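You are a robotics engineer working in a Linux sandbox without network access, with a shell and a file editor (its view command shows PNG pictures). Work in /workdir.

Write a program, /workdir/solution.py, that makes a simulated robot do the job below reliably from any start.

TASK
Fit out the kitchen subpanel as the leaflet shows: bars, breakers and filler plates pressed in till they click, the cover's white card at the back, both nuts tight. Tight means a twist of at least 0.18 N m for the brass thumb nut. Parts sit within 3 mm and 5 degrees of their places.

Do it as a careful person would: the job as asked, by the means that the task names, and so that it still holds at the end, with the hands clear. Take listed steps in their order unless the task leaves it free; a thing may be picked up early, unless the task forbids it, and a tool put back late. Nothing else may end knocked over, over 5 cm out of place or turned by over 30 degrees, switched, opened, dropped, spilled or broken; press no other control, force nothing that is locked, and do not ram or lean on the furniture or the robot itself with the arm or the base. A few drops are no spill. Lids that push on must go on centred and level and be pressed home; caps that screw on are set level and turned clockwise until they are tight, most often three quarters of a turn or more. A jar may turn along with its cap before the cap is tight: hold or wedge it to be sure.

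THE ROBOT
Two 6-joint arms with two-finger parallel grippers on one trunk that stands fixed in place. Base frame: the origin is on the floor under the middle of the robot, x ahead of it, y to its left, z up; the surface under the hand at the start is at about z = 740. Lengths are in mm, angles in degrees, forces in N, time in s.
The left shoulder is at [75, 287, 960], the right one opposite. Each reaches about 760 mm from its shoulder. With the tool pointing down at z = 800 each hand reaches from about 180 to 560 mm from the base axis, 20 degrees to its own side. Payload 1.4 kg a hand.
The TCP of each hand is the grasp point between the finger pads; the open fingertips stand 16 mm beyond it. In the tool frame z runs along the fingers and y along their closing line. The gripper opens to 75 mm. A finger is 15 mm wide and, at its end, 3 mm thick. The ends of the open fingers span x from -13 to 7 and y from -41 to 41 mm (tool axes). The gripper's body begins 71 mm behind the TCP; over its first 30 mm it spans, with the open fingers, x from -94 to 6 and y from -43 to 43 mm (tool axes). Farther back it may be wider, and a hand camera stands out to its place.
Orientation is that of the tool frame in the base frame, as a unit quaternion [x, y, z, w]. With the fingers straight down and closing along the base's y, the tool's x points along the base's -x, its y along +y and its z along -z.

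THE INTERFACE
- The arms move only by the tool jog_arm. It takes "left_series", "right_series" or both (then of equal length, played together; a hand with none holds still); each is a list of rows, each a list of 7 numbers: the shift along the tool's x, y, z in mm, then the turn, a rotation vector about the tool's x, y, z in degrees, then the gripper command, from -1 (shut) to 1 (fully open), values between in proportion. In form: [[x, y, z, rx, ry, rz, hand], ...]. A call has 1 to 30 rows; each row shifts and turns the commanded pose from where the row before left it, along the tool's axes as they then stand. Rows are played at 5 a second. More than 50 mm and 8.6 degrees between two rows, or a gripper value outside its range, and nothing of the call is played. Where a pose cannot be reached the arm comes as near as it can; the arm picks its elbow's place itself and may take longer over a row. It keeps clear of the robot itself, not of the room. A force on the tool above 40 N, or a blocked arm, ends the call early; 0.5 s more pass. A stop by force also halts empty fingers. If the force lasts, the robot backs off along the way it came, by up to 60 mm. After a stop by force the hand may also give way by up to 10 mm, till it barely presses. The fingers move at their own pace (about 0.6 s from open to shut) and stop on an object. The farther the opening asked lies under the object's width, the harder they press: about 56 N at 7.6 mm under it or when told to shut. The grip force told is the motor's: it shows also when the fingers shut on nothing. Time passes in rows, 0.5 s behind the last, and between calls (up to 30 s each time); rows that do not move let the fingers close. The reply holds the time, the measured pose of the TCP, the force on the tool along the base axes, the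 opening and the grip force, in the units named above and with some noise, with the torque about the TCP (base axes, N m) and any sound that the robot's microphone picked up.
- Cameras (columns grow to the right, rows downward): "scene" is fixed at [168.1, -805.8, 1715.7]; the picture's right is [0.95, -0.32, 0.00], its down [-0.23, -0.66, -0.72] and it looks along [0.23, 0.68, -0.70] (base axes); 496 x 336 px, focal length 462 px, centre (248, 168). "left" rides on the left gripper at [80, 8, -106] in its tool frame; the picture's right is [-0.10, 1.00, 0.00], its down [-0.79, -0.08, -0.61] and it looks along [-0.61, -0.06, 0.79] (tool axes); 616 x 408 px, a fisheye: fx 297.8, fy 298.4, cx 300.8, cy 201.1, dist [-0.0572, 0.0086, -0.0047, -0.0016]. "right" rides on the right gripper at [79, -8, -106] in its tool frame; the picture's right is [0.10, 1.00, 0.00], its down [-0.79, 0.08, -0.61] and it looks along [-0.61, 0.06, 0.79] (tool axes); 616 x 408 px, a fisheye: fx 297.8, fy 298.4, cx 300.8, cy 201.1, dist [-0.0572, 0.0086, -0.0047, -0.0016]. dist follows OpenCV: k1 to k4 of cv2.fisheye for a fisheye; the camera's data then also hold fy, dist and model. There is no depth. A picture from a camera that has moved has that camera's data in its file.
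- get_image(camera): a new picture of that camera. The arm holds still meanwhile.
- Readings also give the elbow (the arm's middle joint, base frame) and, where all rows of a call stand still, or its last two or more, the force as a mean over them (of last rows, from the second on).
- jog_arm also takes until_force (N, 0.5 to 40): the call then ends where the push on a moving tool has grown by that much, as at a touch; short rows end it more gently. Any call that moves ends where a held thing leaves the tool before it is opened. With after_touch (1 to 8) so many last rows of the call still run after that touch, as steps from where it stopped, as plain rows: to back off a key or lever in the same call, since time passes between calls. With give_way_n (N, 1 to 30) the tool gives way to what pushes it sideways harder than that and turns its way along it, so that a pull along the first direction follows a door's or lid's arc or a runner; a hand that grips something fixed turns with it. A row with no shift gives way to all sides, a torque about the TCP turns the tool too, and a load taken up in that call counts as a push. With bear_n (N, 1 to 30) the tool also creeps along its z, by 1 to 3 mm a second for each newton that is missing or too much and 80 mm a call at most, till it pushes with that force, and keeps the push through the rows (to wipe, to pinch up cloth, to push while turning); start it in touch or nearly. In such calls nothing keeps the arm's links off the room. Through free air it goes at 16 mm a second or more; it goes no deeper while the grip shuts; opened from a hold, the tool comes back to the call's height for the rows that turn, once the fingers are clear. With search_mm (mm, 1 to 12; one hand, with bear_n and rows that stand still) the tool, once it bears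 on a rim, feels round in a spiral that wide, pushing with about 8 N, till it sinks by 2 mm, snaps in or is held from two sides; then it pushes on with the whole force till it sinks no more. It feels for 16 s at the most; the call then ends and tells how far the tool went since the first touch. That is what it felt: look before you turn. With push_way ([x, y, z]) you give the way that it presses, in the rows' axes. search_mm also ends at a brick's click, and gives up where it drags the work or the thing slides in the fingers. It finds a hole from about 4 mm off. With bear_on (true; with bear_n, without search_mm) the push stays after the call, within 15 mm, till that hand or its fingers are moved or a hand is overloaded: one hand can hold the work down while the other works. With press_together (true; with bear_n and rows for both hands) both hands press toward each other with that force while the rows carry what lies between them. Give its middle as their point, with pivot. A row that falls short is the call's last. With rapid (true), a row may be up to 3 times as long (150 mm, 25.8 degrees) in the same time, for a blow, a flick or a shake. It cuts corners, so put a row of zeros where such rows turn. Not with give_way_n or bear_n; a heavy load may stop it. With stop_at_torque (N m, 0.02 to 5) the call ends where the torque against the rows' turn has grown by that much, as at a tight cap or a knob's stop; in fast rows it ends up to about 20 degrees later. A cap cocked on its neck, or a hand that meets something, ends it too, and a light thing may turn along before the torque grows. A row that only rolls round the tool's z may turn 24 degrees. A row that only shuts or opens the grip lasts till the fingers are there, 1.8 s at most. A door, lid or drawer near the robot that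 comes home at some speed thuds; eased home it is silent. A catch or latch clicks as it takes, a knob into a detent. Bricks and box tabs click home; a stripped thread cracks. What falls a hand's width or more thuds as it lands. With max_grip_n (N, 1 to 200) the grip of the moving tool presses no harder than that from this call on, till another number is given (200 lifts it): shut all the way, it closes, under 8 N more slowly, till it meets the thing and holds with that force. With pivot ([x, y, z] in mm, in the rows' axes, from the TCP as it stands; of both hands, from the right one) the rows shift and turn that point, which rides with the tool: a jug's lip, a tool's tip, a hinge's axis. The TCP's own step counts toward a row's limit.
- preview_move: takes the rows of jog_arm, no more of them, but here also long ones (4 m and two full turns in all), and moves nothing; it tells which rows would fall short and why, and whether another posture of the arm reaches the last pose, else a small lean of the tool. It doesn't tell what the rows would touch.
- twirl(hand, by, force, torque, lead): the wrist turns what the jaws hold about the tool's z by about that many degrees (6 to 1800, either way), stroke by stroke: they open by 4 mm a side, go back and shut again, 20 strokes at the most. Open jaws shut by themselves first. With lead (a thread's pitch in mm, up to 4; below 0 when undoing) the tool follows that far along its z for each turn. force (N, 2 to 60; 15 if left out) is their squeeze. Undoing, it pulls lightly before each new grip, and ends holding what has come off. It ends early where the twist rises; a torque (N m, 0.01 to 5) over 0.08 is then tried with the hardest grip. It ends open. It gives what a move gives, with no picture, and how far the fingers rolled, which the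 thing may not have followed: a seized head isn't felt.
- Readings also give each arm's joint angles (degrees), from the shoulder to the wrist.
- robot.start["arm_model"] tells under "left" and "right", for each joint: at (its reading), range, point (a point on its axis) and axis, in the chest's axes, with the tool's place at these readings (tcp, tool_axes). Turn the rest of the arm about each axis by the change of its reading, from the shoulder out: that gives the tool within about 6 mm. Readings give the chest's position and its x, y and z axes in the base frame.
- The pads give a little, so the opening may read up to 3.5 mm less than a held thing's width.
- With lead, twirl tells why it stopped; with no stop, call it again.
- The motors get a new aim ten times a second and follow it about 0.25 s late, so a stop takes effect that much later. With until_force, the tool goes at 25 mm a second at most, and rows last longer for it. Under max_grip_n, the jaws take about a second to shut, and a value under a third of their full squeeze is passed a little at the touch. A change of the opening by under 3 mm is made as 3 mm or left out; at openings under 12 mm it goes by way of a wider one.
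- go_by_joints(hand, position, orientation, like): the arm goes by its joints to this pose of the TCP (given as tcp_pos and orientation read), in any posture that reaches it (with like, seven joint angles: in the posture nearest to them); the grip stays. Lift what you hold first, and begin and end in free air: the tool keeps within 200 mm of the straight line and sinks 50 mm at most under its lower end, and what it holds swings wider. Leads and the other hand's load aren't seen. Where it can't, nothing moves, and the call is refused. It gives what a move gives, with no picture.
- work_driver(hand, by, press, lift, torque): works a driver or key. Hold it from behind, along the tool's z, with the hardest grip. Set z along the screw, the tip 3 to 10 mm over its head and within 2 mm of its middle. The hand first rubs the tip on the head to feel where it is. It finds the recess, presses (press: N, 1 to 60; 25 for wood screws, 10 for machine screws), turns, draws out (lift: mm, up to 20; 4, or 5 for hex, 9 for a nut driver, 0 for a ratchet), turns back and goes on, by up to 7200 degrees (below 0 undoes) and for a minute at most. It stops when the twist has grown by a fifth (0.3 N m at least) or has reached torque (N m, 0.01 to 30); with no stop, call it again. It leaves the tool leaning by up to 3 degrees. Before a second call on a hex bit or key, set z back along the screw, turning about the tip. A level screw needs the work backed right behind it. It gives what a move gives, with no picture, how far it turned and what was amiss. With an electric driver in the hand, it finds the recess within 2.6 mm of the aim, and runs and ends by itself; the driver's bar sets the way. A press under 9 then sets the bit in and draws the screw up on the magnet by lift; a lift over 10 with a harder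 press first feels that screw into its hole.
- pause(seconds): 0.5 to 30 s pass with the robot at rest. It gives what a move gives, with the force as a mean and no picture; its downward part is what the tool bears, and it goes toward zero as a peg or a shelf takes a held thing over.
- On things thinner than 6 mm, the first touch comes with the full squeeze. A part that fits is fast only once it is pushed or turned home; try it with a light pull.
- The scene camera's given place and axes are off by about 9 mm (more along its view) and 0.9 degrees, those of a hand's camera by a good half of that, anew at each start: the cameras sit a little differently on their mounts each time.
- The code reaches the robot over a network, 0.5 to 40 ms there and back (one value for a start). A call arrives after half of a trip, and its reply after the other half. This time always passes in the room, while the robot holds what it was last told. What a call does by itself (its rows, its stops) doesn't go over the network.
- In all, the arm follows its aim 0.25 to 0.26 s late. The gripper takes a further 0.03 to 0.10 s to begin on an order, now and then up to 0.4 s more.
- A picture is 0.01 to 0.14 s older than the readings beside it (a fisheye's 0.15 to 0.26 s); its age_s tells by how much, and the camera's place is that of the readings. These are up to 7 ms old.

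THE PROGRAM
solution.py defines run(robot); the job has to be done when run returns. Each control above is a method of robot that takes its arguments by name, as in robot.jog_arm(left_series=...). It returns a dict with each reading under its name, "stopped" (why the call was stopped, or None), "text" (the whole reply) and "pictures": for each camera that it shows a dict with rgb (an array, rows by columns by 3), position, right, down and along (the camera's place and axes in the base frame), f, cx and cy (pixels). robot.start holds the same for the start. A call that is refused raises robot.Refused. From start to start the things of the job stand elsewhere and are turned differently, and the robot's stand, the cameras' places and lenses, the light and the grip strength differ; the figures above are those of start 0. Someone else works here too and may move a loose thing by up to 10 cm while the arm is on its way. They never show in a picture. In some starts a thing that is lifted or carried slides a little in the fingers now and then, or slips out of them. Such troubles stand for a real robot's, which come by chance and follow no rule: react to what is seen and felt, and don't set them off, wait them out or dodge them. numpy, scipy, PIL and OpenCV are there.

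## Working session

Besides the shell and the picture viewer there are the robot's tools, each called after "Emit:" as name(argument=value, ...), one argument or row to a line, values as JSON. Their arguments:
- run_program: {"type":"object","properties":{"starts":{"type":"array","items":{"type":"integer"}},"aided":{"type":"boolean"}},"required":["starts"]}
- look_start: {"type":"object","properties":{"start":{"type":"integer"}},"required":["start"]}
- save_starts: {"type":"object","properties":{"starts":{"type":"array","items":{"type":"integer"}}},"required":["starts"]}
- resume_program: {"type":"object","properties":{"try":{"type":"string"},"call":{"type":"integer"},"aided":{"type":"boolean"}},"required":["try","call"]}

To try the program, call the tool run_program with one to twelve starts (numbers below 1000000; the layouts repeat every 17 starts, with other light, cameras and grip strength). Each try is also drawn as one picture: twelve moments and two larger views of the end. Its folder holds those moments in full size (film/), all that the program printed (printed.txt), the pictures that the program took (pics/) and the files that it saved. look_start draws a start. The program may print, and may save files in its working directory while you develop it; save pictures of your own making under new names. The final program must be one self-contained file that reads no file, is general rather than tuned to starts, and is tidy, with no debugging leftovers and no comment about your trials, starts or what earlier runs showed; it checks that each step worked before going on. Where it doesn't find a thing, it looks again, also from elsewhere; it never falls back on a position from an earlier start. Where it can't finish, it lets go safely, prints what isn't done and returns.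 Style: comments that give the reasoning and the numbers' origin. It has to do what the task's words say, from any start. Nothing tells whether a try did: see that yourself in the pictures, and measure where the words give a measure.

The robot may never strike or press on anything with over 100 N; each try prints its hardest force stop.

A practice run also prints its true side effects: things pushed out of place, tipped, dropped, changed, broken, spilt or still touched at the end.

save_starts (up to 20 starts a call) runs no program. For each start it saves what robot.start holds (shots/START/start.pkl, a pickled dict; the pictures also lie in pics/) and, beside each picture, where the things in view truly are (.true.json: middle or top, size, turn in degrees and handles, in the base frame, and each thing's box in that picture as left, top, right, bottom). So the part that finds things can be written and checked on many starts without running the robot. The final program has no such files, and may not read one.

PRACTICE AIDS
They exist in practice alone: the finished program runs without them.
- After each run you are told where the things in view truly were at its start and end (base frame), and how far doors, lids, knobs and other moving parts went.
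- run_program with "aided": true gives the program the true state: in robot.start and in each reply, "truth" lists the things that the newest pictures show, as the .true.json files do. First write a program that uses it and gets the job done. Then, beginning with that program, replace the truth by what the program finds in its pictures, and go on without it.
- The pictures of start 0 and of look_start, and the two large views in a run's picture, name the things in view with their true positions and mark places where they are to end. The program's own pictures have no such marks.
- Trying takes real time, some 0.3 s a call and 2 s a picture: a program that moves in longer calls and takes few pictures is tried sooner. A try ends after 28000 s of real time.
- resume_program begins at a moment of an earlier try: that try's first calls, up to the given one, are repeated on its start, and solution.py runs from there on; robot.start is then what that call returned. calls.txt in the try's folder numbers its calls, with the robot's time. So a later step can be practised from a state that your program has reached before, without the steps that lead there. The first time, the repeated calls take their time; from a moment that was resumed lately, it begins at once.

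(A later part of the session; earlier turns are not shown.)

```bash
cd /workdir; cat src/80_plan.py
```

```text
# ---------------------------------------------------------------------------------------------
# Free space
# ---------------------------------------------------------------------------------------------


@functools.cache
def skin(shape, count=300):
    """Points on a shape's edges and faces."""
    return np.float32(np.vstack([shape.points, Dots(shape, count).points]))


def finger_points(tools, openings):
    """For each pose of the tool, points on both fingers at each of its openings."""
    aside = np.float32(tools[:, None, None, :3, Y] * openings[:, :, None, None] / 2)
    points = [carry(np.float32(tools), skin(FINGERS[sign], 80))[:, None] + sign * aside for sign in (-1, 1)]
    return np.concatenate(points, 1).reshape(len(tools), -1, 3)


class Terrain:
    """The height of the highest thing on each square mm. What is clear of it can be lifted straight up."""

    CORNER, SIZE = np.array([-120, -950]), (1100, 1900)
    TIGHT, ROOMY, WIDE = 1, 4, 10  # margins, mm: the least for fingers, what they should have, and that for all else

    def __init__(self, bodies):
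        self.heights = np.full(self.SIZE, TABLE, np.float32)
        for body in [*bodies, Body(SHOULDER_PLATE, np.eye(4))]:
            self.stamp(body.shape, body.pose)
        self.widened = {}
        for margin in (self.TIGHT, self.ROOMY, self.WIDE):
            disc = np.hypot(*np.indices([2 * margin + 1] * 2) - margin) < margin + 0.5
            self.widened[margin] = cv2.dilate(self.heights, np.uint8(disc))

    def stamp(self, shape, pose):
        for planes, corners in zip(np.split(shape.planes @ inverse(pose), shape.first_plane[1:]), shape.solids):
            rows, columns = (slice(cells.min(), cells.max() + 1) for cells in self.cells(carry(pose, corners)))
            x, y = (cells + corner for cells, corner in zip(np.ogrid[rows, columns], self.CORNER))
            tops, bottoms = [], []
            for a, b, c, d in planes:
                (bottoms if c < 0 else tops).append(-(a * x + b * y + d) / np.copysign(abs(c) + 1e-9, c + 0.0))
            top, patch = np.min(tops, 0), self.heights[rows, columns]
            np.maximum(patch, top, out=patch, where=top > np.max(bottoms, 0))

    def cells(self, points):
        cells = ((points[..., k] + np.float32(0.5 - self.CORNER[k])).astype(np.int32) for k in (X, Y))
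        return tuple(np.clip(indices, 0, size - 1) for indices, size in zip(cells, self.SIZE))

    def clearance(self, points, margin):
        """The least height of each set of points over whatever is within the margin of them."""
        return (points[..., Z] - self.widened[margin][self.cells(points)]).min(-1)

    def crowding(self, tools, widths, openings, least=1.0):
        """A cost for each grasp: none where the hand has room to close, infinite where it would strike something.

        least is the height that the fingers must keep, for all grasps or for each; the hand's body keeps thrice that.
        """
        least = np.broadcast_to(least, len(tools))
        room = self.clearance(carry(np.float32(tools), skin(PALM, 500)), self.WIDE)
        cost = np.where(room > np.maximum(3 * least, 0.5), 0, np.inf)
        for some in np.array_split(np.flatnonzero(cost == 0), len(tools) // 100 + 1):
            if len(some):
                points = finger_points(tools[some], np.linspace(widths[some], openings[some], 3).T)
                clear = [self.clearance(points, margin) > least[some] for margin in (self.ROOMY, self.TIGHT)]
                cost[some] = np.select(clear, [0, 0.25], np.inf)
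        return cost


# ---------------------------------------------------------------------------------------------
# Grasps
# ---------------------------------------------------------------------------------------------

ACROSS = {X: turn(Z, 90), Y: np.eye(4), Z: turn(X, 90)}  # turns that lay the tool's closing line along an axis
GAPE = 14.0  # the fingers come down this much wider than the part: twice their error of aim, and as much again
PAD = np.array([(x, 0, z) for z in np.arange(14.5, -8, -1.5) for x in np.arange(5.2, 0.89 * z - 18.2, -1.5)])


def handles(name):
    """Where a part has two parallel faces: closing line, width, points between them, finger depths, and a cost."""
    if name.endswith("breaker"):
        sides, width = [(0, 0, 50), (0, 0, 28), (0, -24, 28), (0, 24, 28)], 36.6 if name == "black breaker" else 17.6
        shoulders = [(x, y, 22) for x in {0, round(width / 2 - 8.8), round(8.8 - width / 2)} for y in (-31, 31)]
        return [(ACROSS[Y], 41.8, [(-4, 0, 51), (0, 0, 51), (4, 0, 51), (0, 0, 53)], (2.5, 5), 0),
                (ACROSS[X], width, sides, (8,), 0),
                (ACROSS[Z], BREAKER_TOP, [(0, -9, BREAKER_TOP / 2)], (3, 6), 0.4),
                (ACROSS[Z], 44.2, shoulders, (3, 6), 0.2)]
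    if name.endswith("bar"):
        hole = KINDS[name].shape.high[X] - 7
        along = np.array([0, -1, 1]) * (hole - 20)
        ends = [(ACROSS[X], 2 * hole - 20.4, [(0, 0, 19)], (0, 3), 0.1),
                (ACROSS[X], 2 * hole - 16.2, [(0, 0, 11)], (2, 5), 0.2)]
        return [(ACROSS[Y], 15.8, [(x, 0, 7) for x in along], (1, 4.5), 0),
                (ACROSS[Y], 12.2, [(x, 0, 18.5) for x in along], (0, 2.5), 0.3),
                (ACROSS[Z], 23.5, [(x, 0, 11.75) for x in along], (1, 4.5), 0.1),
                (ACROSS[Z], 7.6, [(x, 0, 3.8) for x in (-hole - 2, hole + 2)], (1, 4.5), 0.4),
                *[handle for handle in ends if handle[1] < 66]]
    if name == "filler":
        return [(ACROSS[Y], 48.8, [(0, 0, 11)], (0, 2, 6), 0), (ACROSS[X], 17.6, [(0, 0, 11)], (2, 6), 0),
                (ACROSS[Z], FILLER_TOP, [(0, 0, FILLER_TOP / 2)], (2, 6), 0.1)]
    if name == "nut":
        return [*[(turn(Z, angle), NUT_WIDTH, [(0, 0, 11)], (2.5, 6), 0) for angle in range(0, 180, 15)],
                (ACROSS[Z], NUT_HEIGHT, [(0, 0, NUT_HEIGHT / 2)], (6,), 0.1)]
    # The cover hangs from one knob. Only pads that close along its length bear its weight's torque without creeping.
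    knobs = [(-120, 0, 14), (120, 0, 14)]
    return [(turn(Z, 90 + angle), 21.2, knobs, (7, 9.5), abs(angle) / 100) for angle in range(-20, 21, 10)]


Grasps = collections.namedtuple("Grasps", "pose width cost family")  # arrays; the tool's pose is in the part's frame


def distances(shape, points):
    """Like shape.distance for any array of points, but quick, since it gives 2 mm for all that are farther off."""
    near = ((points > shape.low - 2) & (points < shape.high + 2)).all(-1)
    result = np.full(near.shape, 2.0)
    result[near] = np.hstack([shape.distance(some) for some in np.array_split(points[near], near.sum() // 20000 + 1)])
    return result


def pad_area(shape, tools, widths):
    """The lesser of the areas (square mm) in which the two pads meet the shape when they are that far apart."""
    pads = [carry(tools @ shift(y=sign * widths / 2), PAD) for sign in (-1, 1)]
    return np.sum(distances(shape, np.array(pads)) < 0.6, -1).min(0) * 1.5**2


@functools.cache
def grasps(name):
    """Every 10 degrees round each closing line, both ways round, where the pads meet the part and nothing else does."""
    shape, found = KINDS[name].core, []
    ways = turn(Y, np.arange(0, 360, 10).repeat(2)) @ turn(Z, 36 * [0, 180])
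    for family, (across, width, aims, depths, cost) in enumerate(handles(name)):
        for aim, depth in itertools.product(aims, depths):
            tools = shift(*aim) @ across @ ways @ shift(z=depth - FINGER_TIP)
            fingers = finger_points(tools, np.full((len(tools), 1), width + 3.2))
            hand = np.hstack([fingers, carry(np.float32(tools), skin(PALM, 500))])
            area, lever = pad_area(shape, tools, width), np.linalg.norm(aim - shape.middle)
            found += [(tools[k], width, cost + 20 / area[k] + lever / 80, family)
                      for k in np.flatnonzero((distances(shape, hand).min(1) > 1.4) & (area > 30))]
    return Grasps(*map(np.array, zip(*found)))


# ---------------------------------------------------------------------------------------------
# Routes: a part may have to be set down and taken anew, to change hands or to be turned
# ---------------------------------------------------------------------------------------------

# grasp is how the part will sit in the hand, approach how the hand comes to it; they differ if it is taken askew.
Hop = collections.namedtuple("Hop", "arm grasp approach width opening family target final")
STEEPEST = -0.33  # no tool leans farther than 70 degrees: its body would be on the bench


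def strain(arm, tools, rise=0, least=2.0):
    """A cost for each pose of the tool: it grows with the tool's lean and toward the joints' limits."""
    cost = np.full(len(tools), np.inf)
    distance = np.linalg.norm(tools[:, :2, 3] - arm.base[:2, 3], axis=1)
    near = np.flatnonzero((tools[:, Z, Z] < STEEPEST) & (distance < 750))
    angles = np.array([arm.motor_angles(shift(z=height) @ tools[near]) for height in {0, rise}])
    room = joint_room(angles).min(0)
    straight = np.maximum(-49 - angles[..., 2].min(0), 0)  # degrees by which the elbow is too straight to be steady
    cost[near] = 1 + tools[near, Z, Z] + 0.6 * np.exp(-np.abs(room) / 4) + straight / 6
    cost[near[room < np.broadcast_to(least, len(tools))[near]]] = np.inf
    return cost


class Router:
    """Finds the cheapest chain of hops from where a part is to one of its goals.

    costs[place, arm, grasp] is the price of that arm holding the part so at that place. Place 0 is
    where it is now, then come the goals, then spots to set it down. A hop keeps its arm and grasp.
    """

    def __init__(self, world, thing, failures):
        self.world, self.thing, self.arms = world, thing, list(world.arms.values())
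        self.terrain, self.grasps = Terrain(world.known(thing)), grasps(thing.name)
        self.held = thing.parent in self.arms
        if self.held:  # its present grasp comes last
            present = inverse(thing.local), thing.parent.opening + 0.6, 0, -1
            self.grasps = Grasps(*(np.append(column, [value], 0) for column, value in zip(self.grasps, present)))
        failed = np.array([[failures[arm, family] for family in self.grasps.family] for arm in self.arms])
        self.prices = 1 + self.grasps.cost + 0.7 * failed
        self.openings = np.minimum(self.grasps.width + GAPE, 75)
        self.regrasp = self.held and failures[thing.parent, -1] > 0
        # The present grasp is measured, so it needs less of a margin. Setting down, its fingers may even meet the
        # ground first, which lets the part drop a few mm.
        self.margins = np.where(self.grasps.family < 0, 0.2, 1.0)
        self.ground_margins = np.where(self.grasps.family < 0, -3.0, 1.0)

    def costs_at(self, place, least, rise=0):
        tools = place @ self.grasps.pose
        costs = np.array([strain(arm, tools, rise, 1 + self.margins) for arm in self.arms])
        some = np.flatnonzero(costs.min(0) < np.inf)
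        costs[:, some] += self.terrain.crowding(tools[some], self.grasps.width[some], self.openings[some], least[some])
        return costs

    def costs_to_fit(self, goal, rise):
        """At its seat the camera should see the part over the walls, and it should be pressed over its middle.

        The hand's lean counts double; from 30 degrees on parts start to slide off their seats, and at 40
        a regrasp is the lesser evil.
        """
        tools = goal @ self.grasps.pose
        sight = carry(tools, np.linspace(self.arms[0].mount[:3, 3] * (1, 0, 1), (12, 0, -8), 40))
        # A filler held a little too deep can be let go just short of home and pressed in with the fingertips.
        margins = self.margins - 1.5 * (self.grasps.family < 0) * (self.thing.name == "filler")
        costs = 2 * self.costs_at(goal, margins, rise) + 0.3 * (self.terrain.clearance(sight, Terrain.TIGHT) < 0)
        costs += 9 * np.maximum(tools[:, Z, Z] + 0.87, 0)
        costs += np.linalg.norm(carry(self.grasps.pose, (0, 0, 10))[:, :2], axis=1) / 40 * (not self.thing.kind.large)
        costs[:, -1] += np.inf if self.regrasp else 0
        return costs

    def askew(self, costs, approaches, openings):
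        """Closing fingers pull a light part round to themselves. So where a grasp can't be had, try poses near it."""
        thing, random, count = self.thing, np.random.default_rng(0), 60000
        grasp = random.choice(np.flatnonzero((thing.pose @ self.grasps.pose)[:, Z, Z] < 0.3), count)
        skew = 50 * random.uniform(0, 1, count)
        shifts, axes = random.uniform(-3, 3, (count, 3)), unit(random.normal(0, (1, 0.3, 1), (count, 3)))
        steps = np.c_[shifts, axes * np.radians(skew)[:, None]]
        tries, widths = self.grasps.pose[grasp] @ nudge(steps, (0, 0, 10)), self.grasps.width[grasp]
        gapes = np.minimum(widths + GAPE + 0.4 * skew, 75)
        own = Terrain([thing])
        for number, arm in enumerate(self.arms):
            price = strain(arm, thing.pose @ tries, 15) + 0.4 + skew / 12
            some = np.flatnonzero((price < np.inf) & (costs[number, grasp] == np.inf))[:4000]
            area = pad_area(thing.kind.core, tries[some], widths[some] / 2)
            price[some] += 40 / (area + 1)
            some = some[area > 35]
            for terrain, closed in ((self.terrain, widths), (own, gapes)):
                price[some] += terrain.crowding(thing.pose @ tries[some], closed[some], gapes[some])
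                some = some[price[some] < np.inf]
            for k in some[np.argsort(-price[some])]:
                way = number, grasp[k]
                costs[way], approaches[way], openings[way] = price[k], tries[k], gapes[k]

    def spots(self, rest):
        """Poses on flat, free ground amid the job's things (there is bench there for sure), and a cost for each."""
        world, shape, terrain, random = self.world, self.thing.shape, self.terrain, np.random.default_rng(0)
        hull = ConvexHull(np.vstack([carry(other.pose, other.shape.corners)[:, :2] for other in world.known()
                                     if other in (world.enclosure, world.cover, world.carrier)]))
        middles = random.uniform(hull.min_bound, hull.max_bound, (4000, 2))
        middles = middles[(middles @ hull.equations[:, :2].T + hull.equations[:, 2]).max(1) < -10 - shape.radius / 4]
        floors = terrain.heights[terrain.cells(middles)]
        centred = shift(*-carry(rest, shape.middle)[:2]) @ rest
        spots = shift(*middles.T, floors) @ turn(Z, random.uniform(0, 360, len(middles))) @ centred
        points = skin(shape)[:: len(skin(shape)) // 300]
        foot = carry(np.float32(spots), points[carry(rest, points)[:, Z] < 0.5])
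        highest = TABLE + 4 + (RIM if rest[Z, Z] > 0.9 else BOARD)  # what lies on its side might roll off the panel
        uneven = np.abs(terrain.heights[terrain.cells(foot)] - floors[:, None]).max(1)
        spots = spots[(uneven < 0.7) & (floors < highest)]
        points = carry(np.float32(spots), points)
        clear = [terrain.clearance(points, margin) > -0.7 for margin in (terrain.WIDE, terrain.ROOMY)]
        cost = np.select(clear, [0, 0.3], np.inf)
        middles = carry(spots, shape.middle)
        cost += np.linalg.norm(middles - self.thing.middle, axis=1) / 2000 + 0.2 * (rest[Z, Z] < 0.9)
        cost += np.maximum(370 - middles[:, X], 0) / 200  # the bench ends near the robot, and what is dropped may roll
        on_cover = (np.abs(carry(inverse(world.cover.pose), middles)) < world.cover.shape.high + (0, 0, 20)).all(1)
        cost += 0.8 * on_cover * (WHITE in self.thing.kind.keys)  # should it tumble there, it would be hard to find
        return spots[cost < np.inf][:900], cost[cost < np.inf][:900]

    def rough_costs(self, spots, wanted):
        """Costs at spots that all have the part the same way up, as if there were nothing but flat ground."""
        costs = np.full((len(spots), *wanted.shape), np.inf, np.float32)
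        for number, arm in enumerate(self.arms if len(spots) else ()):
            tools, ground = spots[0] @ self.grasps.pose, carry(spots[0], self.thing.shape.corners)[:, Z].min()
            corners = [carry(tools @ shift(y=sign * self.openings / 2), FINGERS[sign].corners) for sign in (-1, 1)]
            lowest = np.hstack([*corners, carry(tools, PALM.corners) - 2])[..., Z].min(1)
            possible = (tools[:, Z, Z] < STEEPEST) & (lowest > ground + self.ground_margins)
            some = np.flatnonzero(wanted[number] & possible)
            for few in np.array_split(some, len(some) // 40 + 1):
                tools = spots[:, None] @ self.grasps.pose[few]
                costs[:, number, few] = strain(arm, tools.reshape(-1, 4, 4)).reshape(tools.shape[:2])
        return costs

    def cheapest(self, start, goals, ends, stops, wanted):
        """Price, first way (arm and grasp) and first target of the best chain, and whether that is a goal."""
        places = np.vstack([[self.thing.pose], goals, *[spots for spots, _ in stops]])
        costs = np.vstack([np.float32([start, *ends]), *[self.rough_costs(spots, wanted) for spots, _ in stops]])
        costs = costs.reshape(len(places), -1)
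        fees = np.float32(np.hstack([np.zeros(1 + len(goals)), *[fee for _, fee in stops]]))
        ways = np.flatnonzero(costs.min(0) < np.inf)
        costs, prices = costs[:, ways], np.float32(self.prices.ravel()[ways])
        unchecked = set(range(1 + len(goals), len(places)))
        while len(ways):
            to_go = np.full(len(places), np.inf, np.float32)
            to_go[1:1 + len(goals)] = 0
            for _ in range(4):
                live = np.flatnonzero(to_go[1:] < np.inf) + 1
                onward = (costs[live] + to_go[live, None]).min(0) + prices
                to_go = np.minimum(to_go, (costs + onward).min(1) + fees)
            if to_go[0] == np.inf:
                break
            chain, place = [], 0
            while to_go[place] > 0:
                way = (costs[place] + onward).argmin()
                place = (costs[1:, way] + to_go[1:]).argmin() + 1
                chain.append((np.unravel_index(ways[way], start.shape), place))
            doubtful = unchecked & {place for _, place in chain}
            if not doubtful:
                return to_go[0], chain[0][0], places[chain[0][1]], len(chain) == 1
            for place in doubtful:  # the hand's room is looked at only along promising chains
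                costs[place] = np.maximum(costs[place], self.costs_at(places[place], self.ground_margins).ravel()[ways])
            unchecked -= doubtful
        return np.inf, None, None, False

    def first_hop(self, goals, ends):
        """Tries the direct way first, then one stop, then more, and only then a grasp askew or a longer drop."""
        thing, stops = self.thing, []
        if not np.isfinite(ends).any():
            return None
        start = np.full(self.prices.shape, np.inf) if self.held else self.costs_at(thing.pose, self.margins, 15)
        if self.held:
            start[self.arms.index(thing.parent), -1] = 0
        approaches, openings = np.array([self.grasps.pose] * 2), np.array([self.openings] * 2)
        for scope, enough in enumerate((3, 5.5, 8, np.inf)):
            if scope == 1:  # it is set down upright, or lying as it does now
                stops = [self.spots(rest) for rest in np.unique([np.eye(4), thing.nearest_rest()], axis=0)]
            if scope == 3 and self.held:
                self.ground_margins[-1] = -9
            elif scope == 3 and not thing.kind.large:
                self.askew(start, approaches, openings)
            wanted = (np.minimum(start, np.min(ends, 0)) < np.inf) | (scope > 1)
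            price, way, target, final = self.cheapest(start, goals, ends, stops, wanted)
            if price < enough:
                grasp, width, _, family = (column[way[1]] for column in self.grasps)
                return Hop(self.arms[way[0]], grasp, approaches[way], width, openings[way], family, target, final)
        return None

    def hop_to_seat(self, goals, rise):
        return self.first_hop(goals, [self.costs_to_fit(goal, rise) for goal in goals])

    def hop_upright(self):
        """The long bar, if on its side, offers no faces by which to stand it up: a finger would be under it.
        So it is held by the tab at one end and set on the edge of the other, as flat as the hand's lean allows."""
        end, goals, ends = self.thing.shape.high[X], [], []
        spots, fees = self.spots(np.eye(4))
        by_tab = np.abs(carry(self.grasps.pose, (0, 0, FINGER_TIP))[:, X]) > end - 12
        for (spot, fee), k, slope, fall in itertools.product(zip(spots[:150], fees), (-1, 1), (27, 33), (0, 22)):
            goals.append(spot @ shift(k * end, 0, 1) @ turn(Y, k * slope) @ shift(-k * end))
            # The hand then opens to 50 mm and sinks till its lower finger is down, or nearly: the end may fall a bit.
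            sinks = 2 * end * np.sin(np.radians(slope)) - 25 - fall
            costs = self.costs_at(shift(z=-sinks) @ goals[-1], self.margins, sinks)
            ends.append(np.where(by_tab, costs + fee + (slope - 27 + fall) / 40, np.inf))
        hop = self.first_hop(np.array(goals), ends)
        return hop and hop._replace(final=False)

    def hop_into_the_open(self):
        """To a roomy spot where it can stay: neither on the enclosure or the cover, nor close to them."""
        goals, fees = self.spots(np.eye(4))
        away = [np.linalg.norm(goals[:, :2, 3] - other.middle[:2], axis=1) > other.shape.radius + 40
                for other in (self.world.enclosure, self.world.cover)]
        goals = goals[[k for k in np.argsort(fees) if away[0][k] and away[1][k]][:60]]
        hop = self.first_hop(goals, [self.costs_at(goal, self.ground_margins) for goal in goals])
        return hop and hop._replace(final=False)
```

```bash
cd /workdir; cat src/30_models.py | sed -n 1,124p; cat src/50_belief.py
```

```text
# ---------------------------------------------------------------------------------------------
# The kit's parts, measured in hand-camera pictures. Each frame has z up from the foot; in the
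# enclosure and the cover x runs from slot 1 to slot 10 and y points to the back (the bus side).
# ---------------------------------------------------------------------------------------------

SLOT_PITCH = 19.0
STUD = np.array([112.0, 80.0])  # one stud stands here, the other opposite
RIM = 55.5  # height of the enclosure's wall
BOARD = 9.0  # thickness of the carrier's board
NUT_WIDTH, NUT_HEIGHT = 25.2, 16.7
BREAKER_TOP, FILLER_TOP = 57.6, 15.0  # heights of their faces; a breaker's handle stands above it


def enclosure_solids():
    solids = [box(GREY, 135, 105, (0, 2)), box(BLACK, 98.3, 39.5, (1, 8.5)), box(COPPER, 94.5, (16, 34.5), (3, 9.3))]
    for k in (-1, 1):
        solids += [
            box(GREY, 135, (103 * k, 105 * k), (0, RIM)),
            box(GREY, (133 * k, 135 * k), 105, (0, RIM)),
            box(ANY, 135.02, (104.9 * k, 105.02 * k), (0.02, RIM - 0.02)),  # outside, the walls mirror the bench
            box(ANY, (134.9 * k, 135.02 * k), 105.02, (0.02, RIM - 0.02)),
            box(GREY, (100 * k, 134 * k), (68.5 * k, 104 * k), (RIM - 3, RIM)),
            box(BLACK, 98.5, (39.7 * k, 43.3 * k), (1, 14.5)),
            rod(GREEN, 40 * k, -66, 1.8, (1, 9.7)),
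            rod(WHITE, 56 * k, 66, 1.8, (1, 9.7)),
            rod(STEEL, *(STUD * k), 3, (RIM - 1, 71)),
        ]
    stabs = (np.arange(10) - 4.5) * SLOT_PITCH
    return solids + [box(COPPER, (x - 0.8, x + 0.8), (18.4, 32), (4, 17.7)) for x in stabs]


def cover_solids():
    sheet = (0, 2.5)
    solids = [box(WHITE, 95.2, (34.2, 83), (1, 2.6)), box(YELLOW, (-10, 70), (-87, -53), (1, 2.6))]
    for k in (-1, 1):
        solids += [
            box(GREY, 139, (22 * k, 109 * k), sheet),
            box(GREY, (95.3 * k, 139 * k), 109, sheet),
            rod(BLACK, 120 * k, 0, 8.6, (1, 23), 16),
            rod(BLACK, 120 * k, 0, 10.6, (22, 26), 16),
            rod(ANY, *(STUD * k), 4, (-0.05, 2.55), 12),  # a hole, drawn as a patch of unknown colour
        ]
    return solids


def breaker_solids(colour, poles):
    half = poles * SLOT_PITCH / 2 - 0.7
    solids = [
        box(BLACK, half, 38, (0, 43.8)),
        box(colour, half + 0.05, 20.9, (43, BREAKER_TOP)),
        box(colour, half - 3.2, (3.3, 10.7), (57, 67)),
    ]
    for x in (np.arange(poles) - (poles - 1) / 2) * SLOT_PITCH:
        solids += [rod(BRASS, x, -29.2, 3.7, (43, 44.8)), box(BRASS, (x - 3.8, x + 3.8), (-38.1, -37), (25, 36.6))]
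    return solids


def bar_solids(colour, metal, hole):
    return [
        box(colour, hole + 7, 8, (0, 7.6)),
        box(colour, hole - 8.1, 7.75, (1, 13.4)),
        box(metal, hole - 10.2, 6.1, (12, 23.5)),
        *[rod(ANY, k * hole, 0, 2.65, (-0.05, 7.65)) for k in (-1, 1)],
    ]


def bar_screws(hole, count):
    return [rod(STEEL, (hole - 10.6) * (2 * k + 1 - count) / count, 0, 2.5, (23, 28.5), 6) for k in range(count)]


def filler_solids():
    return [box(WHITE, 8.8, 24.4, (7, FILLER_TOP)), box(WHITE, 8, 21, (0, 8))]


def nut_solids():
    collar, head = rod(BRASS, 0, 0, 8.8, (0, 7), 16), rod(BRASS, 0, 0, NUT_WIDTH / 2, (6, NUT_HEIGHT), 24)
    return [collar, head, rod(BLACK, 0, 0, 3.2, (-0.05, NUT_HEIGHT + 0.05))]


# The middles of the carrier's cells for breakers; the first is the double breaker's.
CELLS = np.array([(-95, 88), (-95, 20), (-95, -35), (-95, -90), (15, 98), (15, 45), (15, -8)])


def carrier_solids():
    solids = [box(PLY, 155, 125, (0, BOARD))]
    for (x, y), half in zip(CELLS, [21.5] + 6 * [12]):
        solids += [box(PLY, (x - 25, x + 25), (rib - 1.5, rib + 1.5), (1, 17)) for rib in (y - half, y + half)]
    return solids


def leaflet_solids():
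    """An A3 card that leans back over its flat foot."""
    return [(WHITE, carry(turn(Y, 27.5), box(WHITE, (0, 2), 210, (0, 297))[1])), box(WHITE, (2, 140), 210, (-1, 1))]


# A finger's cross-sections in the tool frame (z, x from, x to, y from, y to; y from its pad),
# measured in side views of one hand by the other: a wedge whose back slopes away from the camera.
FINGER = np.array([
    [15.3, -4.8, 6.0, 0, 2.75], [0.3, -18.2, 6.15, 0, 5.3], [-11.4, -28.5, 6.3, 0.7, 7.25],
    [-29.7, -44.9, 6.45, 1.9, 14.65], [-45, -58.5, 6.6, 2.8, 20.8], [-52, -94, 6.6, 4, 23], [-71, -94, 6.6, 4, 23],
])
FINGER_TIP = FINGER[0, 0]


def finger_solids(sign):
    rings = [[(x, sign * y, row[0]) for x in row[1:3] for y in row[3:]] for row in FINGER]
    return [(BLACK, np.array(a + b)) for a, b in zip(rings, rings[1:])]


FINGERS = {sign: Shape(finger_solids(sign), 3.0) for sign in (-1, 1)}
PALM = Shape([
    box(BLACK, (-94, 6), 43, (-101, -71)),
    rod(BLACK, -44, 0, 30, (-200, -100)),
    box(BLACK, (-15, 70), 14, (-135, -115)),  # the camera's stalk
    box(BLACK, (70, 98), 20, (-138, -116)),  # its body
    box(BLACK, (72, 88), 16, (-116, -102)),  # its lens
], 8.0)
SHOULDER_PLATE = Shape([box(BLACK, (-50, 174), 434, (790, 852))])  # the trunk's top, which both arms stand on


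def finger_poses(opening):
    return [(FINGERS[sign], shift(y=sign * opening / 2)) for sign in (-1, 1)]


# ---------------------------------------------------------------------------------------------
# What is known: one Kalman filter over the arms' errors and the poses of all things
# ---------------------------------------------------------------------------------------------


class Belief:
    """Joint covariance of its members' errors. Each member keeps its own estimate and can correct it."""

    def __init__(self):
        self.cover, self.members = np.zeros((0, 0)), []

    def join(self, member, cover):
        member.block = slice(len(self.cover), len(self.cover) + len(cover))
        self.cover = np.pad(self.cover, (0, len(cover)))
        self.cover[member.block, member.block] = cover
        self.members.append(member)

    def snapshot(self):
        return self.cover.copy(), [dict(vars(member)) for member in self.members]

    def restore(self, snapshot):
        self.cover = snapshot[0].copy()
        for member, state in zip(self.members, snapshot[1]):
            vars(member).update(state)

    def rows(self, member, matrix):
        """A matrix over one member's errors, widened to all errors."""
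        wide = np.zeros((len(matrix), len(self.cover)))
        wide[:, member.block] = matrix
        return wide

    def redefine(self, member, rows, noise):
        """The member's errors become these combinations of all errors, plus new noise."""
        self.cover[member.block] = rows @ self.cover
        self.cover[:, member.block] = self.cover @ rows.T
        self.loosen(member, noise)

    def loosen(self, member, noise):
        self.cover[member.block, member.block] += noise

    def doubt(self, rows):
        return rows @ self.cover @ rows.T

    def update(self, rows, information, pull):
        """Take in a measurement of rows @ errors, given by its normal equations."""
        shared = self.cover @ rows.T
        gain = shared @ np.linalg.inv(np.eye(len(rows)) + information @ rows @ shared)
        self.cover -= gain @ information @ shared.T
        self.cover = (self.cover + self.cover.T) / 2
        correction = gain @ pull
        for member in self.members:
            member.correct(correction[member.block])

    def measure(self, rows, values, deviations):
        information = np.diag(1 / np.broadcast_to(deviations, len(rows)) ** 2)
        self.update(rows, information, information @ values)


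class Thing:
    """A thing of the job. It rests in the room, or rides on a parent: an arm or another thing."""

    def __init__(self, belief, name, kind):
        self.belief, self.name, self.kind, self.shape = belief, name, kind, kind.shape
        self.parent, self.local = None, None  # no pose until it is found
        self.as_gripped = None  # where it sat in the hand at the first look
        belief.join(self, np.eye(6))

    @property
    def pose(self):
        return self.local if self.parent is None else self.parent.pose @ self.local

    @property
    def root(self):
        return self.parent.root if isinstance(self.parent, Thing) else self

    @property
    def middle(self):
        return carry(self.pose, self.shape.middle)

    def correct(self, step):
        if self.local is not None:
            self.local = self.local @ nudge(step, self.shape.middle)

    def twist_map(self, about):
        return twist_map(self.pose @ shift(*self.shape.middle), about)

    def twist_rows(self, about):
        """How the errors move the thing, as a step round a base point."""
        rows = self.belief.rows(self, self.twist_map(about))
        return rows if self.parent is None else rows + self.parent.twist_rows(about)

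    def rows_from(self, other):
        """How the errors move the thing, in its own frame, as seen from an arm or another thing."""
        middle = self.middle
        rows = self.twist_rows(middle) - (0 if other is None else other.twist_rows(middle))
        return np.linalg.solve(self.twist_map(middle), rows)

    def doubt_in(self, frame, cover):
        """A covariance of steps in the axes of any frame, as one of the thing's own errors."""
        rows = np.linalg.solve(self.twist_map(frame[:3, 3]), twist_map(frame, frame[:3, 3]))
        return rows @ cover @ rows.T

    def sliding(self, mm):
        """The covariance of a slide by about so much: between the pads if a hand holds it, else over the ground."""
        degrees = np.degrees(mm / self.shape.radius)
        if self.root.parent is None:
            return self.doubt_in(shift(*self.middle), spread([mm, mm, mm / 10], [degrees / 10, degrees / 10, degrees]))
        if self.kind.large:  # its weight also tips it across the pads
            return self.doubt_in(self.parent.pose, spread(mm, 2 * mm))
        return self.doubt_in(self.parent.pose @ shift(z=10), spread([mm, 0.4, mm], [0.7, 1.3 * mm, 0.7]))

    def put(self, local, parent, cover):
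        """Start anew from this pose."""
        self.local, self.parent = local, parent
        self.belief.redefine(self, self.belief.rows(self, np.zeros((6, 6))), cover)

    def hand_over(self, parent, noise):
        """From now on it rides on another parent (None: it rests)."""
        self.belief.redefine(self, self.rows_from(parent), noise)
        self.local = self.pose if parent is None else inverse(parent.pose) @ self.pose
        self.parent = parent

    def nearest_rest(self):
        """Of its poses at rest on the ground, the one that has it most nearly the same way up."""
        return self.kind.all_rests[(self.kind.all_rests[:, Z, :3] @ self.pose[Z, :3]).round(3).argmax()]

    def lay(self, rest, floor):
        """It is known to lie flat on a floor of that height, the same way up as in this pose."""
        rows, up = self.twist_rows(self.middle), self.pose[:3, :3] @ rest[Z, :3]
        drop = self.middle[Z] - floor - carry(rest, self.shape.middle)[Z]
        self.belief.measure(rows[2:5], [-drop, up[Y], -up[X]], [0.2, 0.004, 0.004])
```

```bash
cd /workdir/tools; cat rp.py t57.py t67.py t69.py; cat mk.sh mkd.sh; cat ed.py
```

```text
# replay helpers: rp(run, call) -> world before that look, with a robot that returns that picture
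import glob,pickle,os,sys,json
os.system('/workdir/tools/mk.sh');exec(open('/workdir/tools/sol.py').read());exec(open('/workdir/tools/dev.py').read())
_t=open('/workdir/tools/trace.py').read();exec(_t[:_t.index('W=[None]')])
log=print
def pic(run,n):
    calls=[int(l.split()[0]) for l in open('/workdir/runs/%s/calls.txt'%run) if 'get_image' in l]
    f=sorted([f for f in glob.glob('/workdir/runs/%s/pics/*.json'%run) if '/000_' not in f],key=lambda f:int(f.split('/')[-1].split('_')[0]))[calls.index(n)];p=json.load(open(f));p['rgb']=cv2.imread(f[:-4]+'png')[...,::-1].copy()
    return f.split('_')[-1][:-5],p
class Fake:
    def __init__(s,run): s.run,s.n=run,0
    def get_image(s,camera): 
        side,p=pic(s.run,s.k);return {'pictures':{side:p}}
def rp(run,n,ck=None):
    r=Fake(run);f=glob.glob('/workdir/runs/%s/ck_%04d_%s*.pkl'%(run,ck or n-1,'' if ck else 'look'))[0];w=restore(f,r);r.k=n
    return w,w.arms[pic(run,n)[0]]
def show(fits): return ' '.join('%s:%d/%d'%(th.name[:3],100*q.match,q.size) for th,q in fits.items() if q.size>10)
# t57.py spec... : replay first survey; spec = run folder or layout number; prints misses against the truth
exec(open('rp.py').read())
from base import truth
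class St:
    def __init__(s,st): s.start=st
def get(spec):
    if '_' not in spec:
        k=int(spec);st,out=pickle.load(open(glob.glob('/workdir/runs/01[78]_start%d/survey.pkl'%(102+k))[0],'rb'));out=[(o[0],o[1]) for o in out]
    else:
        k=int(spec.split('start')[1])%17;st=pickle.load(open('/workdir/shots/%d/start.pkl'%k,'rb'))
        out=[pic(spec,n) for n in [int(l.split()[0]) for l in open('/workdir/runs/%s/calls.txt'%spec) if 'get_image' in l][:14]]
    w=Handler(St(st));V=[]
    for side,p in out: w.arms[side].opening=75;V.append(View(p,w.arms[side]))
    for a in w.arms.values(): a.find_mount([v for v in V if v.arm is a][-4:])
    return k,w,V
def report(k,w):
    tr=truth(k);g=w.named('green breaker')[0];off=g.middle-[t for t in tr if tname(t['name'])==g.name][0]['centre'];s=''
    for th in w.things:
        c=[t for t in tr if tname(t['name'])==th.name]
        if th in w.lost: s+=' | %s LOST'%th.name;continue
        if not c: continue
        t=min(c,key=lambda t:np.linalg.norm(t['centre']-th.middle+off));d=th.middle-off*(1,1,0)-t['centre'];tilt=180-tl(th.pose)
        if np.linalg.norm(d[:2])>8 or abs(d[2])>5 or abs(tilt-t['tilt'])>15: s+=' | %s %s tilt %.0f/%.0f'%(th.name,d.round(),tilt,t['tilt'])
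    return s
if __name__=='__main__':
  for spec in sys.argv[1:]:
    t0=time.process_time();k,w,V=get(spec);w.locate_first(V)
    for th in w.things:
        if th in w.lost: w.find_in(th,V)
    print(spec,'%.0fs'%(time.process_time()-t0),report(k,w),flush=True)
exec(open('t57.py').read().split("if __name__")[0])
_ch=World.choose
def choose(self,thing,options,views,wide):
    if thing.name=='nut':
        most=max(g for _,g in options)
        for p,g in options:
            t=self.trial(thing,p,views,wide);print('   ',carry(p,thing.shape.middle).round(),'tilt%.0f gain%.2f match%.2f size%.0f'%(180-tl(p),g/most,t.match,t.size), 'dist',[int(np.linalg.norm(v.pose[:3,3]-p[:3,3])) for v in views[:3]])
        print()
    return _ch(self,thing,options,views,wide)
World.choose=choose
for spec in sys.argv[1:]:
    k,w,V=get(spec);w.locate_first(V)
    for th in w.things:
        if th in w.lost: w.find_in(th,V)
    print(spec,report(k,w),flush=True)
exec(open('rp.py').read())
T=[]
for run,n in (('033_start72',871),('033_start72',873),('033_start74',385),('033_start74',387),('033_start74',394),('033_start74',451)):
    w,arm=rp(run,n);w.look(arm);v=w.view
    th=min(w.named('nut'),key=lambda t:np.linalg.norm(t.middle-arm.pose[:3,3]))
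    c=v.project(carry(inverse(v.pose),th.middle)).astype(int);z=6;r=45
    raw=cv2.resize(pic(run,n)[1]['rgb'][...,::-1],None,fx=z,fy=z,interpolation=cv2.INTER_CUBIC);ov=draw(w,v,z,[th])
    T.append(np.vstack([cv2.getRectSubPix(im,(2*r*z,2*r*z),(float(c[0]*z),float(c[1]*z))) for im in (raw,ov)])[::2,::2]);print(n,c,np.linalg.norm(th.middle-v.pose[:3,3]).round())
cv2.imwrite('/workdir/v/a.png',np.hstack(T))
#!/bin/bash
# concatenates the source modules into tools/sol.py
cat /workdir/src/[0-9]*.py > /workdir/tools/sol.py
#!/bin/bash
# solution.py = modules + dev tracing (+ extra files)
/workdir/tools/mk.sh; cat /workdir/tools/sol.py /workdir/tools/dev.py /workdir/tools/trace.py "$@" > /workdir/solution.py; python3 -c "exec(open('/workdir/solution.py').read())"
# tiny edit helper: ed(file).rep(old,new).between(start,end,new).save()
class ed:
    def __init__(s,n):
        import glob;s.p=glob.glob('/workdir/src/%s*.py'%n)[0] if n[0].isdigit() else '/workdir/tools/'+n;s.t=open(s.p).read()
    def rep(s,a,b,n=1):
        assert s.t.count(a)>=1 and (n==0 or s.t.count(a)==n),(s.t.count(a),a);s.t=s.t.replace(a,b);return s
    def between(s,a,b,new):
        i=s.t.index(a);j=s.t.index(b,i+1) if b else len(s.t);s.t=s.t[:i]+new+s.t[j:];return s
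    def save(s): open(s.p,'w').write(s.t)
```

```bash
cd /workdir; df -h . | tail -1; for r in runs/03*; do echo -n "$r:$(ls $r/ck_* 2>/dev/null | wc -l) "; done; echo; cat tools/trace.py; cat tools/dev.py | head -80
```

```text
/dev/vda        252G   13G   69G  16% /
runs/030_start17:351 runs/030_start20:311 runs/030_start23:259 runs/030_start25:340 runs/030_start30:178 runs/030_start31:297 runs/031_start34:0 runs/031_start47:0 runs/032_start51:325 runs/032_start53:220 runs/032_start54:300 runs/032_start56:234 runs/032_start58:345 runs/032_start59:504 runs/032_start61:182 runs/032_start62:269 runs/032_start63:225 runs/032_start64:558 runs/033_start69:302 runs/033_start72:374 runs/033_start74:391 runs/033_start76:373 runs/033_start77:284 runs/033_start78:242 runs/033_start81:316 runs/033_start82:262 runs/033_start83:263 runs/033_start84:291 
# ---- dev tracing, checkpoints
CAP=1800
class Counted:
    truth=None
    def __init__(s,robot): s.r,s.n,s.start,s.Refused,s.last,s.pics=robot,0,robot.start,robot.Refused,robot.start,0
    def __getattr__(s,k):
        if k.startswith('_') or k=='r': raise AttributeError(k)
        def call(**kw):
            if s.n>CAP: log('CAP');raise SystemExit
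            s.n+=1;rep=getattr(s.r,k)(**kw)
            if rep.get('truth'): s.truth=rep['truth']
            if k!='get_image':
                s.last=rep;x=[l for l in rep['text'].split('\n') if 'heard' in l or 'short' in l or 'reach' in l]
                if x or rep['stopped']: log('      ! %d'%s.n,rep['stopped'] or '',' '.join(x)[:200])
            return rep
        return call
def _ids():
    d={id(k):('KINDS[%r]'%n) for n,k in KINDS.items()};d.update({id(k.shape):('KINDS[%r].shape'%n) for n,k in KINDS.items()});return d
class _P(pickle.Pickler):
    def persistent_id(s,o):
        if isinstance(o,Counted): return 'robot'
        if isinstance(o,View): return 'None'
        if id(o) in s.ids: return s.ids[id(o)]
        if isinstance(o,type) and globals().get(o.__name__) is o and o.__module__==__name__: return o.__name__
def checkpoint(w,tag):
    with open('ck_%04d_%s.pkl'%(w.robot.n,tag.replace(' ','')),'wb') as f: p=_P(f);p.ids=_ids();p.dump(w)
def restore(path,robot):
    class U(pickle.Unpickler):
        def persistent_load(s,i): return robot if i=='robot' else eval(i)
    if robot: robot.n=int(path.split('ck_')[1].split('_')[0])
    return U(open(path,'rb')).load()
W=[None]
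def stamp(): r=W[0].robot;return '[%d t%.0f c%.0f]'%(r.n,r.last['t'],time.process_time())
def wrap(cls,name,pre=None,post=None):
    f=getattr(cls,name)
    def g(s,*a,**k):
        x=pre(s,*a,**k) if pre else None
        r=f(s,*a,**k)
        if post: post(s,x,r,*a,**k)
        return r
    setattr(cls,name,g)
def force(a): return np.array(a.robot.last[a.side+'_ft_force'])
PLACE=[None]
def post_look(w,x,f,arm,*a):
    s=' '.join('%s:%d/%d'%(th.name[:3],100*q.match,q.size) for th,q in f.items() if q.size>15 and (q.match<.5 or th is arm.held or th is w.enclosure))
    h=''
    if arm.held: h='hand'+str(s6(x[1]@arm.held.local@shift(*arm.held.shape.middle)))
    if arm.held and PLACE[0] is not None: h+=' rel'+str(s6(inverse(w.enclosure.pose@PLACE[0])@arm.held.pose,arm.held.shape.middle))+' F'+str(force(arm).round())
    tr=w.robot.truth
    if tr and arm.held and PLACE[0] is not None:
        tr=tr['things'] if isinstance(tr,dict) else tr
        e=[t for t in tr if tname(t['name'])=='enclosure'];c=[t for t in tr if tname(t['name'])==arm.held.name]
        if e and c:
            E=shift(*e[0]['centre'][:2],740)@turn(Z,e[0]['yaw']);c=min(c,key=lambda t:np.linalg.norm(t['centre']-arm.held.middle))
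            h+=' TRUE'+str(carry(inverse(E),np.array(c['centre']))-carry(PLACE[0],arm.held.shape.middle))+' %s/%s'%((c['yaw']-e[0]['yaw']+90)%180-90,c['tilt'])
    log('    look %d'%w.robot.n,arm.side[0],'d%.1f/%.1f'%gap(x[0],arm.pose),s[:100],h)
    if DRAW: cv2.imwrite('o%04d.jpg'%w.robot.n,draw(w,w.view))
    else: cv2.imwrite('o%04d.jpg'%w.robot.n,w.view.image[...,::-1])
DRAW=os.path.exists('/workdir/v/DRAW')
wrap(World,'look',lambda w,arm,*a:(arm.pose,arm.held and inverse(arm.held.local@shift(*arm.held.shape.middle)),checkpoint(w,'look')),post_look)
def where(t): return '%s %s yaw%.0f tilt%.0f'%(t.name,t.middle.round(),heading(t.pose[:3,0]),180-tl(t.pose)) if t.local is not None else t.name+' ?'
wrap(World,'choose',None,lambda w,x,r,th,*a:log('   choose',r,where(th)))
wrap(World,'follow',None,lambda w,x,r,th:r and log('    follow',th.name))
wrap(World,'reconsider',lambda w,th:th.pose,lambda w,x,r,th:(gap(x,th.pose)[0]>0.01 or th in w.lost) and log('    reconsider',th in w.lost,where(th),'by %.0f/%.0f'%gap(x,th.pose,th.shape.middle)))
wrap(Router,'first_hop',lambda r,*a:time.process_time(),lambda r,x,h,*a:log('  plan %.1fs'%(time.process_time()-x),where(r.thing),h and '%s fam%d tilt%.0f>%.0f skew%.0f %s'%(h.arm.side,h.family,tl(r.thing.pose@h.approach),tl(h.target@h.grasp),gap(h.grasp,h.approach)[1],'FINAL' if h.final else str(h.target[:3,3].round())+' up%.1f'%h.target[2,2])))
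wrap(Handler,'take',lambda w,th,h,*a:log('  take',stamp()),lambda w,x,r,th,h,*a:log('  took',r,'w%.1f/%.1f'%(h.arm.opening,h.width),r and s6(th.local@h.grasp,(0,0,10))))
wrap(Handler,'descend',None,lambda w,x,r,arm,tool,*a:log('    down',s6(inverse(tool(0))@arm.pose),force(arm).round()))
wrap(Handler,'set_down',lambda w,a,s:(log('  set_down',stamp()),a.held)[1],lambda w,x,r,a,s:log('  lies',where(x),s6(inverse(s)@x.pose,x.shape.middle)))
wrap(Handler,'recover',lambda w:w.lost-w.sought and (log(' RECOVER',stamp(),[t.name for t in w.lost]),checkpoint(w,'lost')))
wrap(Handler,'survey',lambda w:log(' SURVEY',stamp()),lambda w,x,r:log(' surveyed',stamp(),[t.name for t in w.lost],[(a.errors[:6],np.degrees(a.errors[BASE][3:5])) for a in w.arms.values()]))
wrap(Arm,'press',lambda a,f,*k:a.pose,lambda a,x,r,f,*k:log('    press',f,'moved',(a.pose-x)[:3,3],force(a).round(),a.clicked))
wrap(Arm,'doubt_more',lambda a:log('    RETAKE'))
wrap(Handler,'put_back',lambda w,a:a.held and log('  PUT BACK',stamp()))
_ins=Fitter.insert
def ins(w,arm,seat,place):
    log('  insert',stamp(),'tilt%.0f'%tl(w.enclosure.pose@place@inverse(arm.held.local)));checkpoint(w,'held');PLACE[0]=place
    try: return _ins(w,arm,seat,place)
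    finally: PLACE[0]=None
Fitter.insert=ins
def _nm(s): return s.func.__name__.upper()+' '+getattr(s.args[0],'name','')
wrap(Handler,'persist',lambda w,s,p:'INSTALL' in _nm(s) and (log(_nm(s),stamp(),'%dMB'%(resource.getrusage(0).ru_maxrss/1024)),checkpoint(w,s.args[0].name)),lambda w,x,r,s,p:r or log('FAILED',_nm(s)))
wrap(Fitter,'draw_near',lambda w,*a:w.enclosure.pose,lambda w,x,r,*a:r or log('PULLED',stamp(),s6(w.enclosure.pose@inverse(x),x[:3,3])))
wrap(Fitter,'fetch',None,lambda w,x,r,th,f:r or log('FETCH',stamp(),where(th)))
wrap(Fitter,'longest_stroke',lambda w,n:checkpoint(w,'turn'),lambda w,x,r,n:log('  stroke',r[0].side,len(r[1]),'tilt%.0f z%.1f'%(tl(r[1][0]),r[1][0][2,3]-COVER_TOP)))
_fol=Arm.follow
def fol(a,poses,*x,**k):
    r=_fol(a,poses,*x,**k)
    if 'stop_at_torque' in k:
        n=min(W[0].named('nut'),key=lambda t:np.linalg.norm(t.middle-a.pose[:3,3]))
        log('    turned',r,'h%.1f'%(n.local[2,3]-COVER_TOP),'left %.0f'%gap(a.pose,poses[-1])[1],'off',(a.pose-poses[-1])[:3,3],force(a).round(),'Tz%.2f'%a.robot.last[a.side+'_torque'][2],a.opening)
    return r
Arm.follow=fol
_si=Setback.__init__
def si(s,m): log(' SETBACK',stamp(),m);_si(s,m)
Setback.__init__=si
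_run=run;_init=Fitter.__init__
def init(w,robot):
    if RESUME:
        old=restore(RESUME,robot);w.__dict__.update(old.__dict__)
    else: _init(w,robot)
    W[0]=w
Fitter.__init__=init
RESUME=None
def run(robot):
    try: _run(Counted(robot));log('END',stamp(),[(a.errors[:6],np.degrees(a.errors[BASE][3:5])) for a in W[0].arms.values()])
    except Exception: log(traceback.format_exc());raise
import sys,os,pickle,time,traceback,resource
sys.path.insert(0,'/workdir/tools')
np.set_printoptions(precision=1,suppress=True,linewidth=190)
TN={'subpanel enclosure':'enclosure','subpanel cover':'cover','breaker carrier':'carrier','black double breaker':'black breaker','white neutral bar':'neutral bar','green ground bar':'ground bar','white filler plate':'filler','brass thumb nut':'nut'}
def tname(n): return TN.get(n,n.replace(' single',''))
_log=None
def log(*a):
    global _log
    if _log is None: _log=open('log.txt','a')
    print(*a,file=_log,flush=True)
def draw(w,view,z=2,things=None,fits=None):
    im=cv2.resize(view.image[...,::-1],None,fx=z,fy=z,interpolation=cv2.INTER_CUBIC)
    im=(255*(np.clip(im,0,255)/255.)**.8).astype(np.uint8);cam=inverse(view.pose)
    B={t:Body(t.shape,cam@t.pose) for t in w.found()}
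    for t in things or w.found():
        e=Edges(view,B[t],[b for o,b in B.items() if o is not t]+view.fingers(),3000)
        for x,y in np.rint((e.pixels+.5)*z-.5).astype(int): im[y:y+(z+1)//2,x:x+(z+1)//2]=(255,0,255)
    return im
def s6(T,about=(0,0,0)):
    d=step_of(T,np.array(about,float));d[3:]*=57.3;return d
def tl(T): return np.degrees(np.arccos(np.clip(-T[2,2],-1,1)))
```

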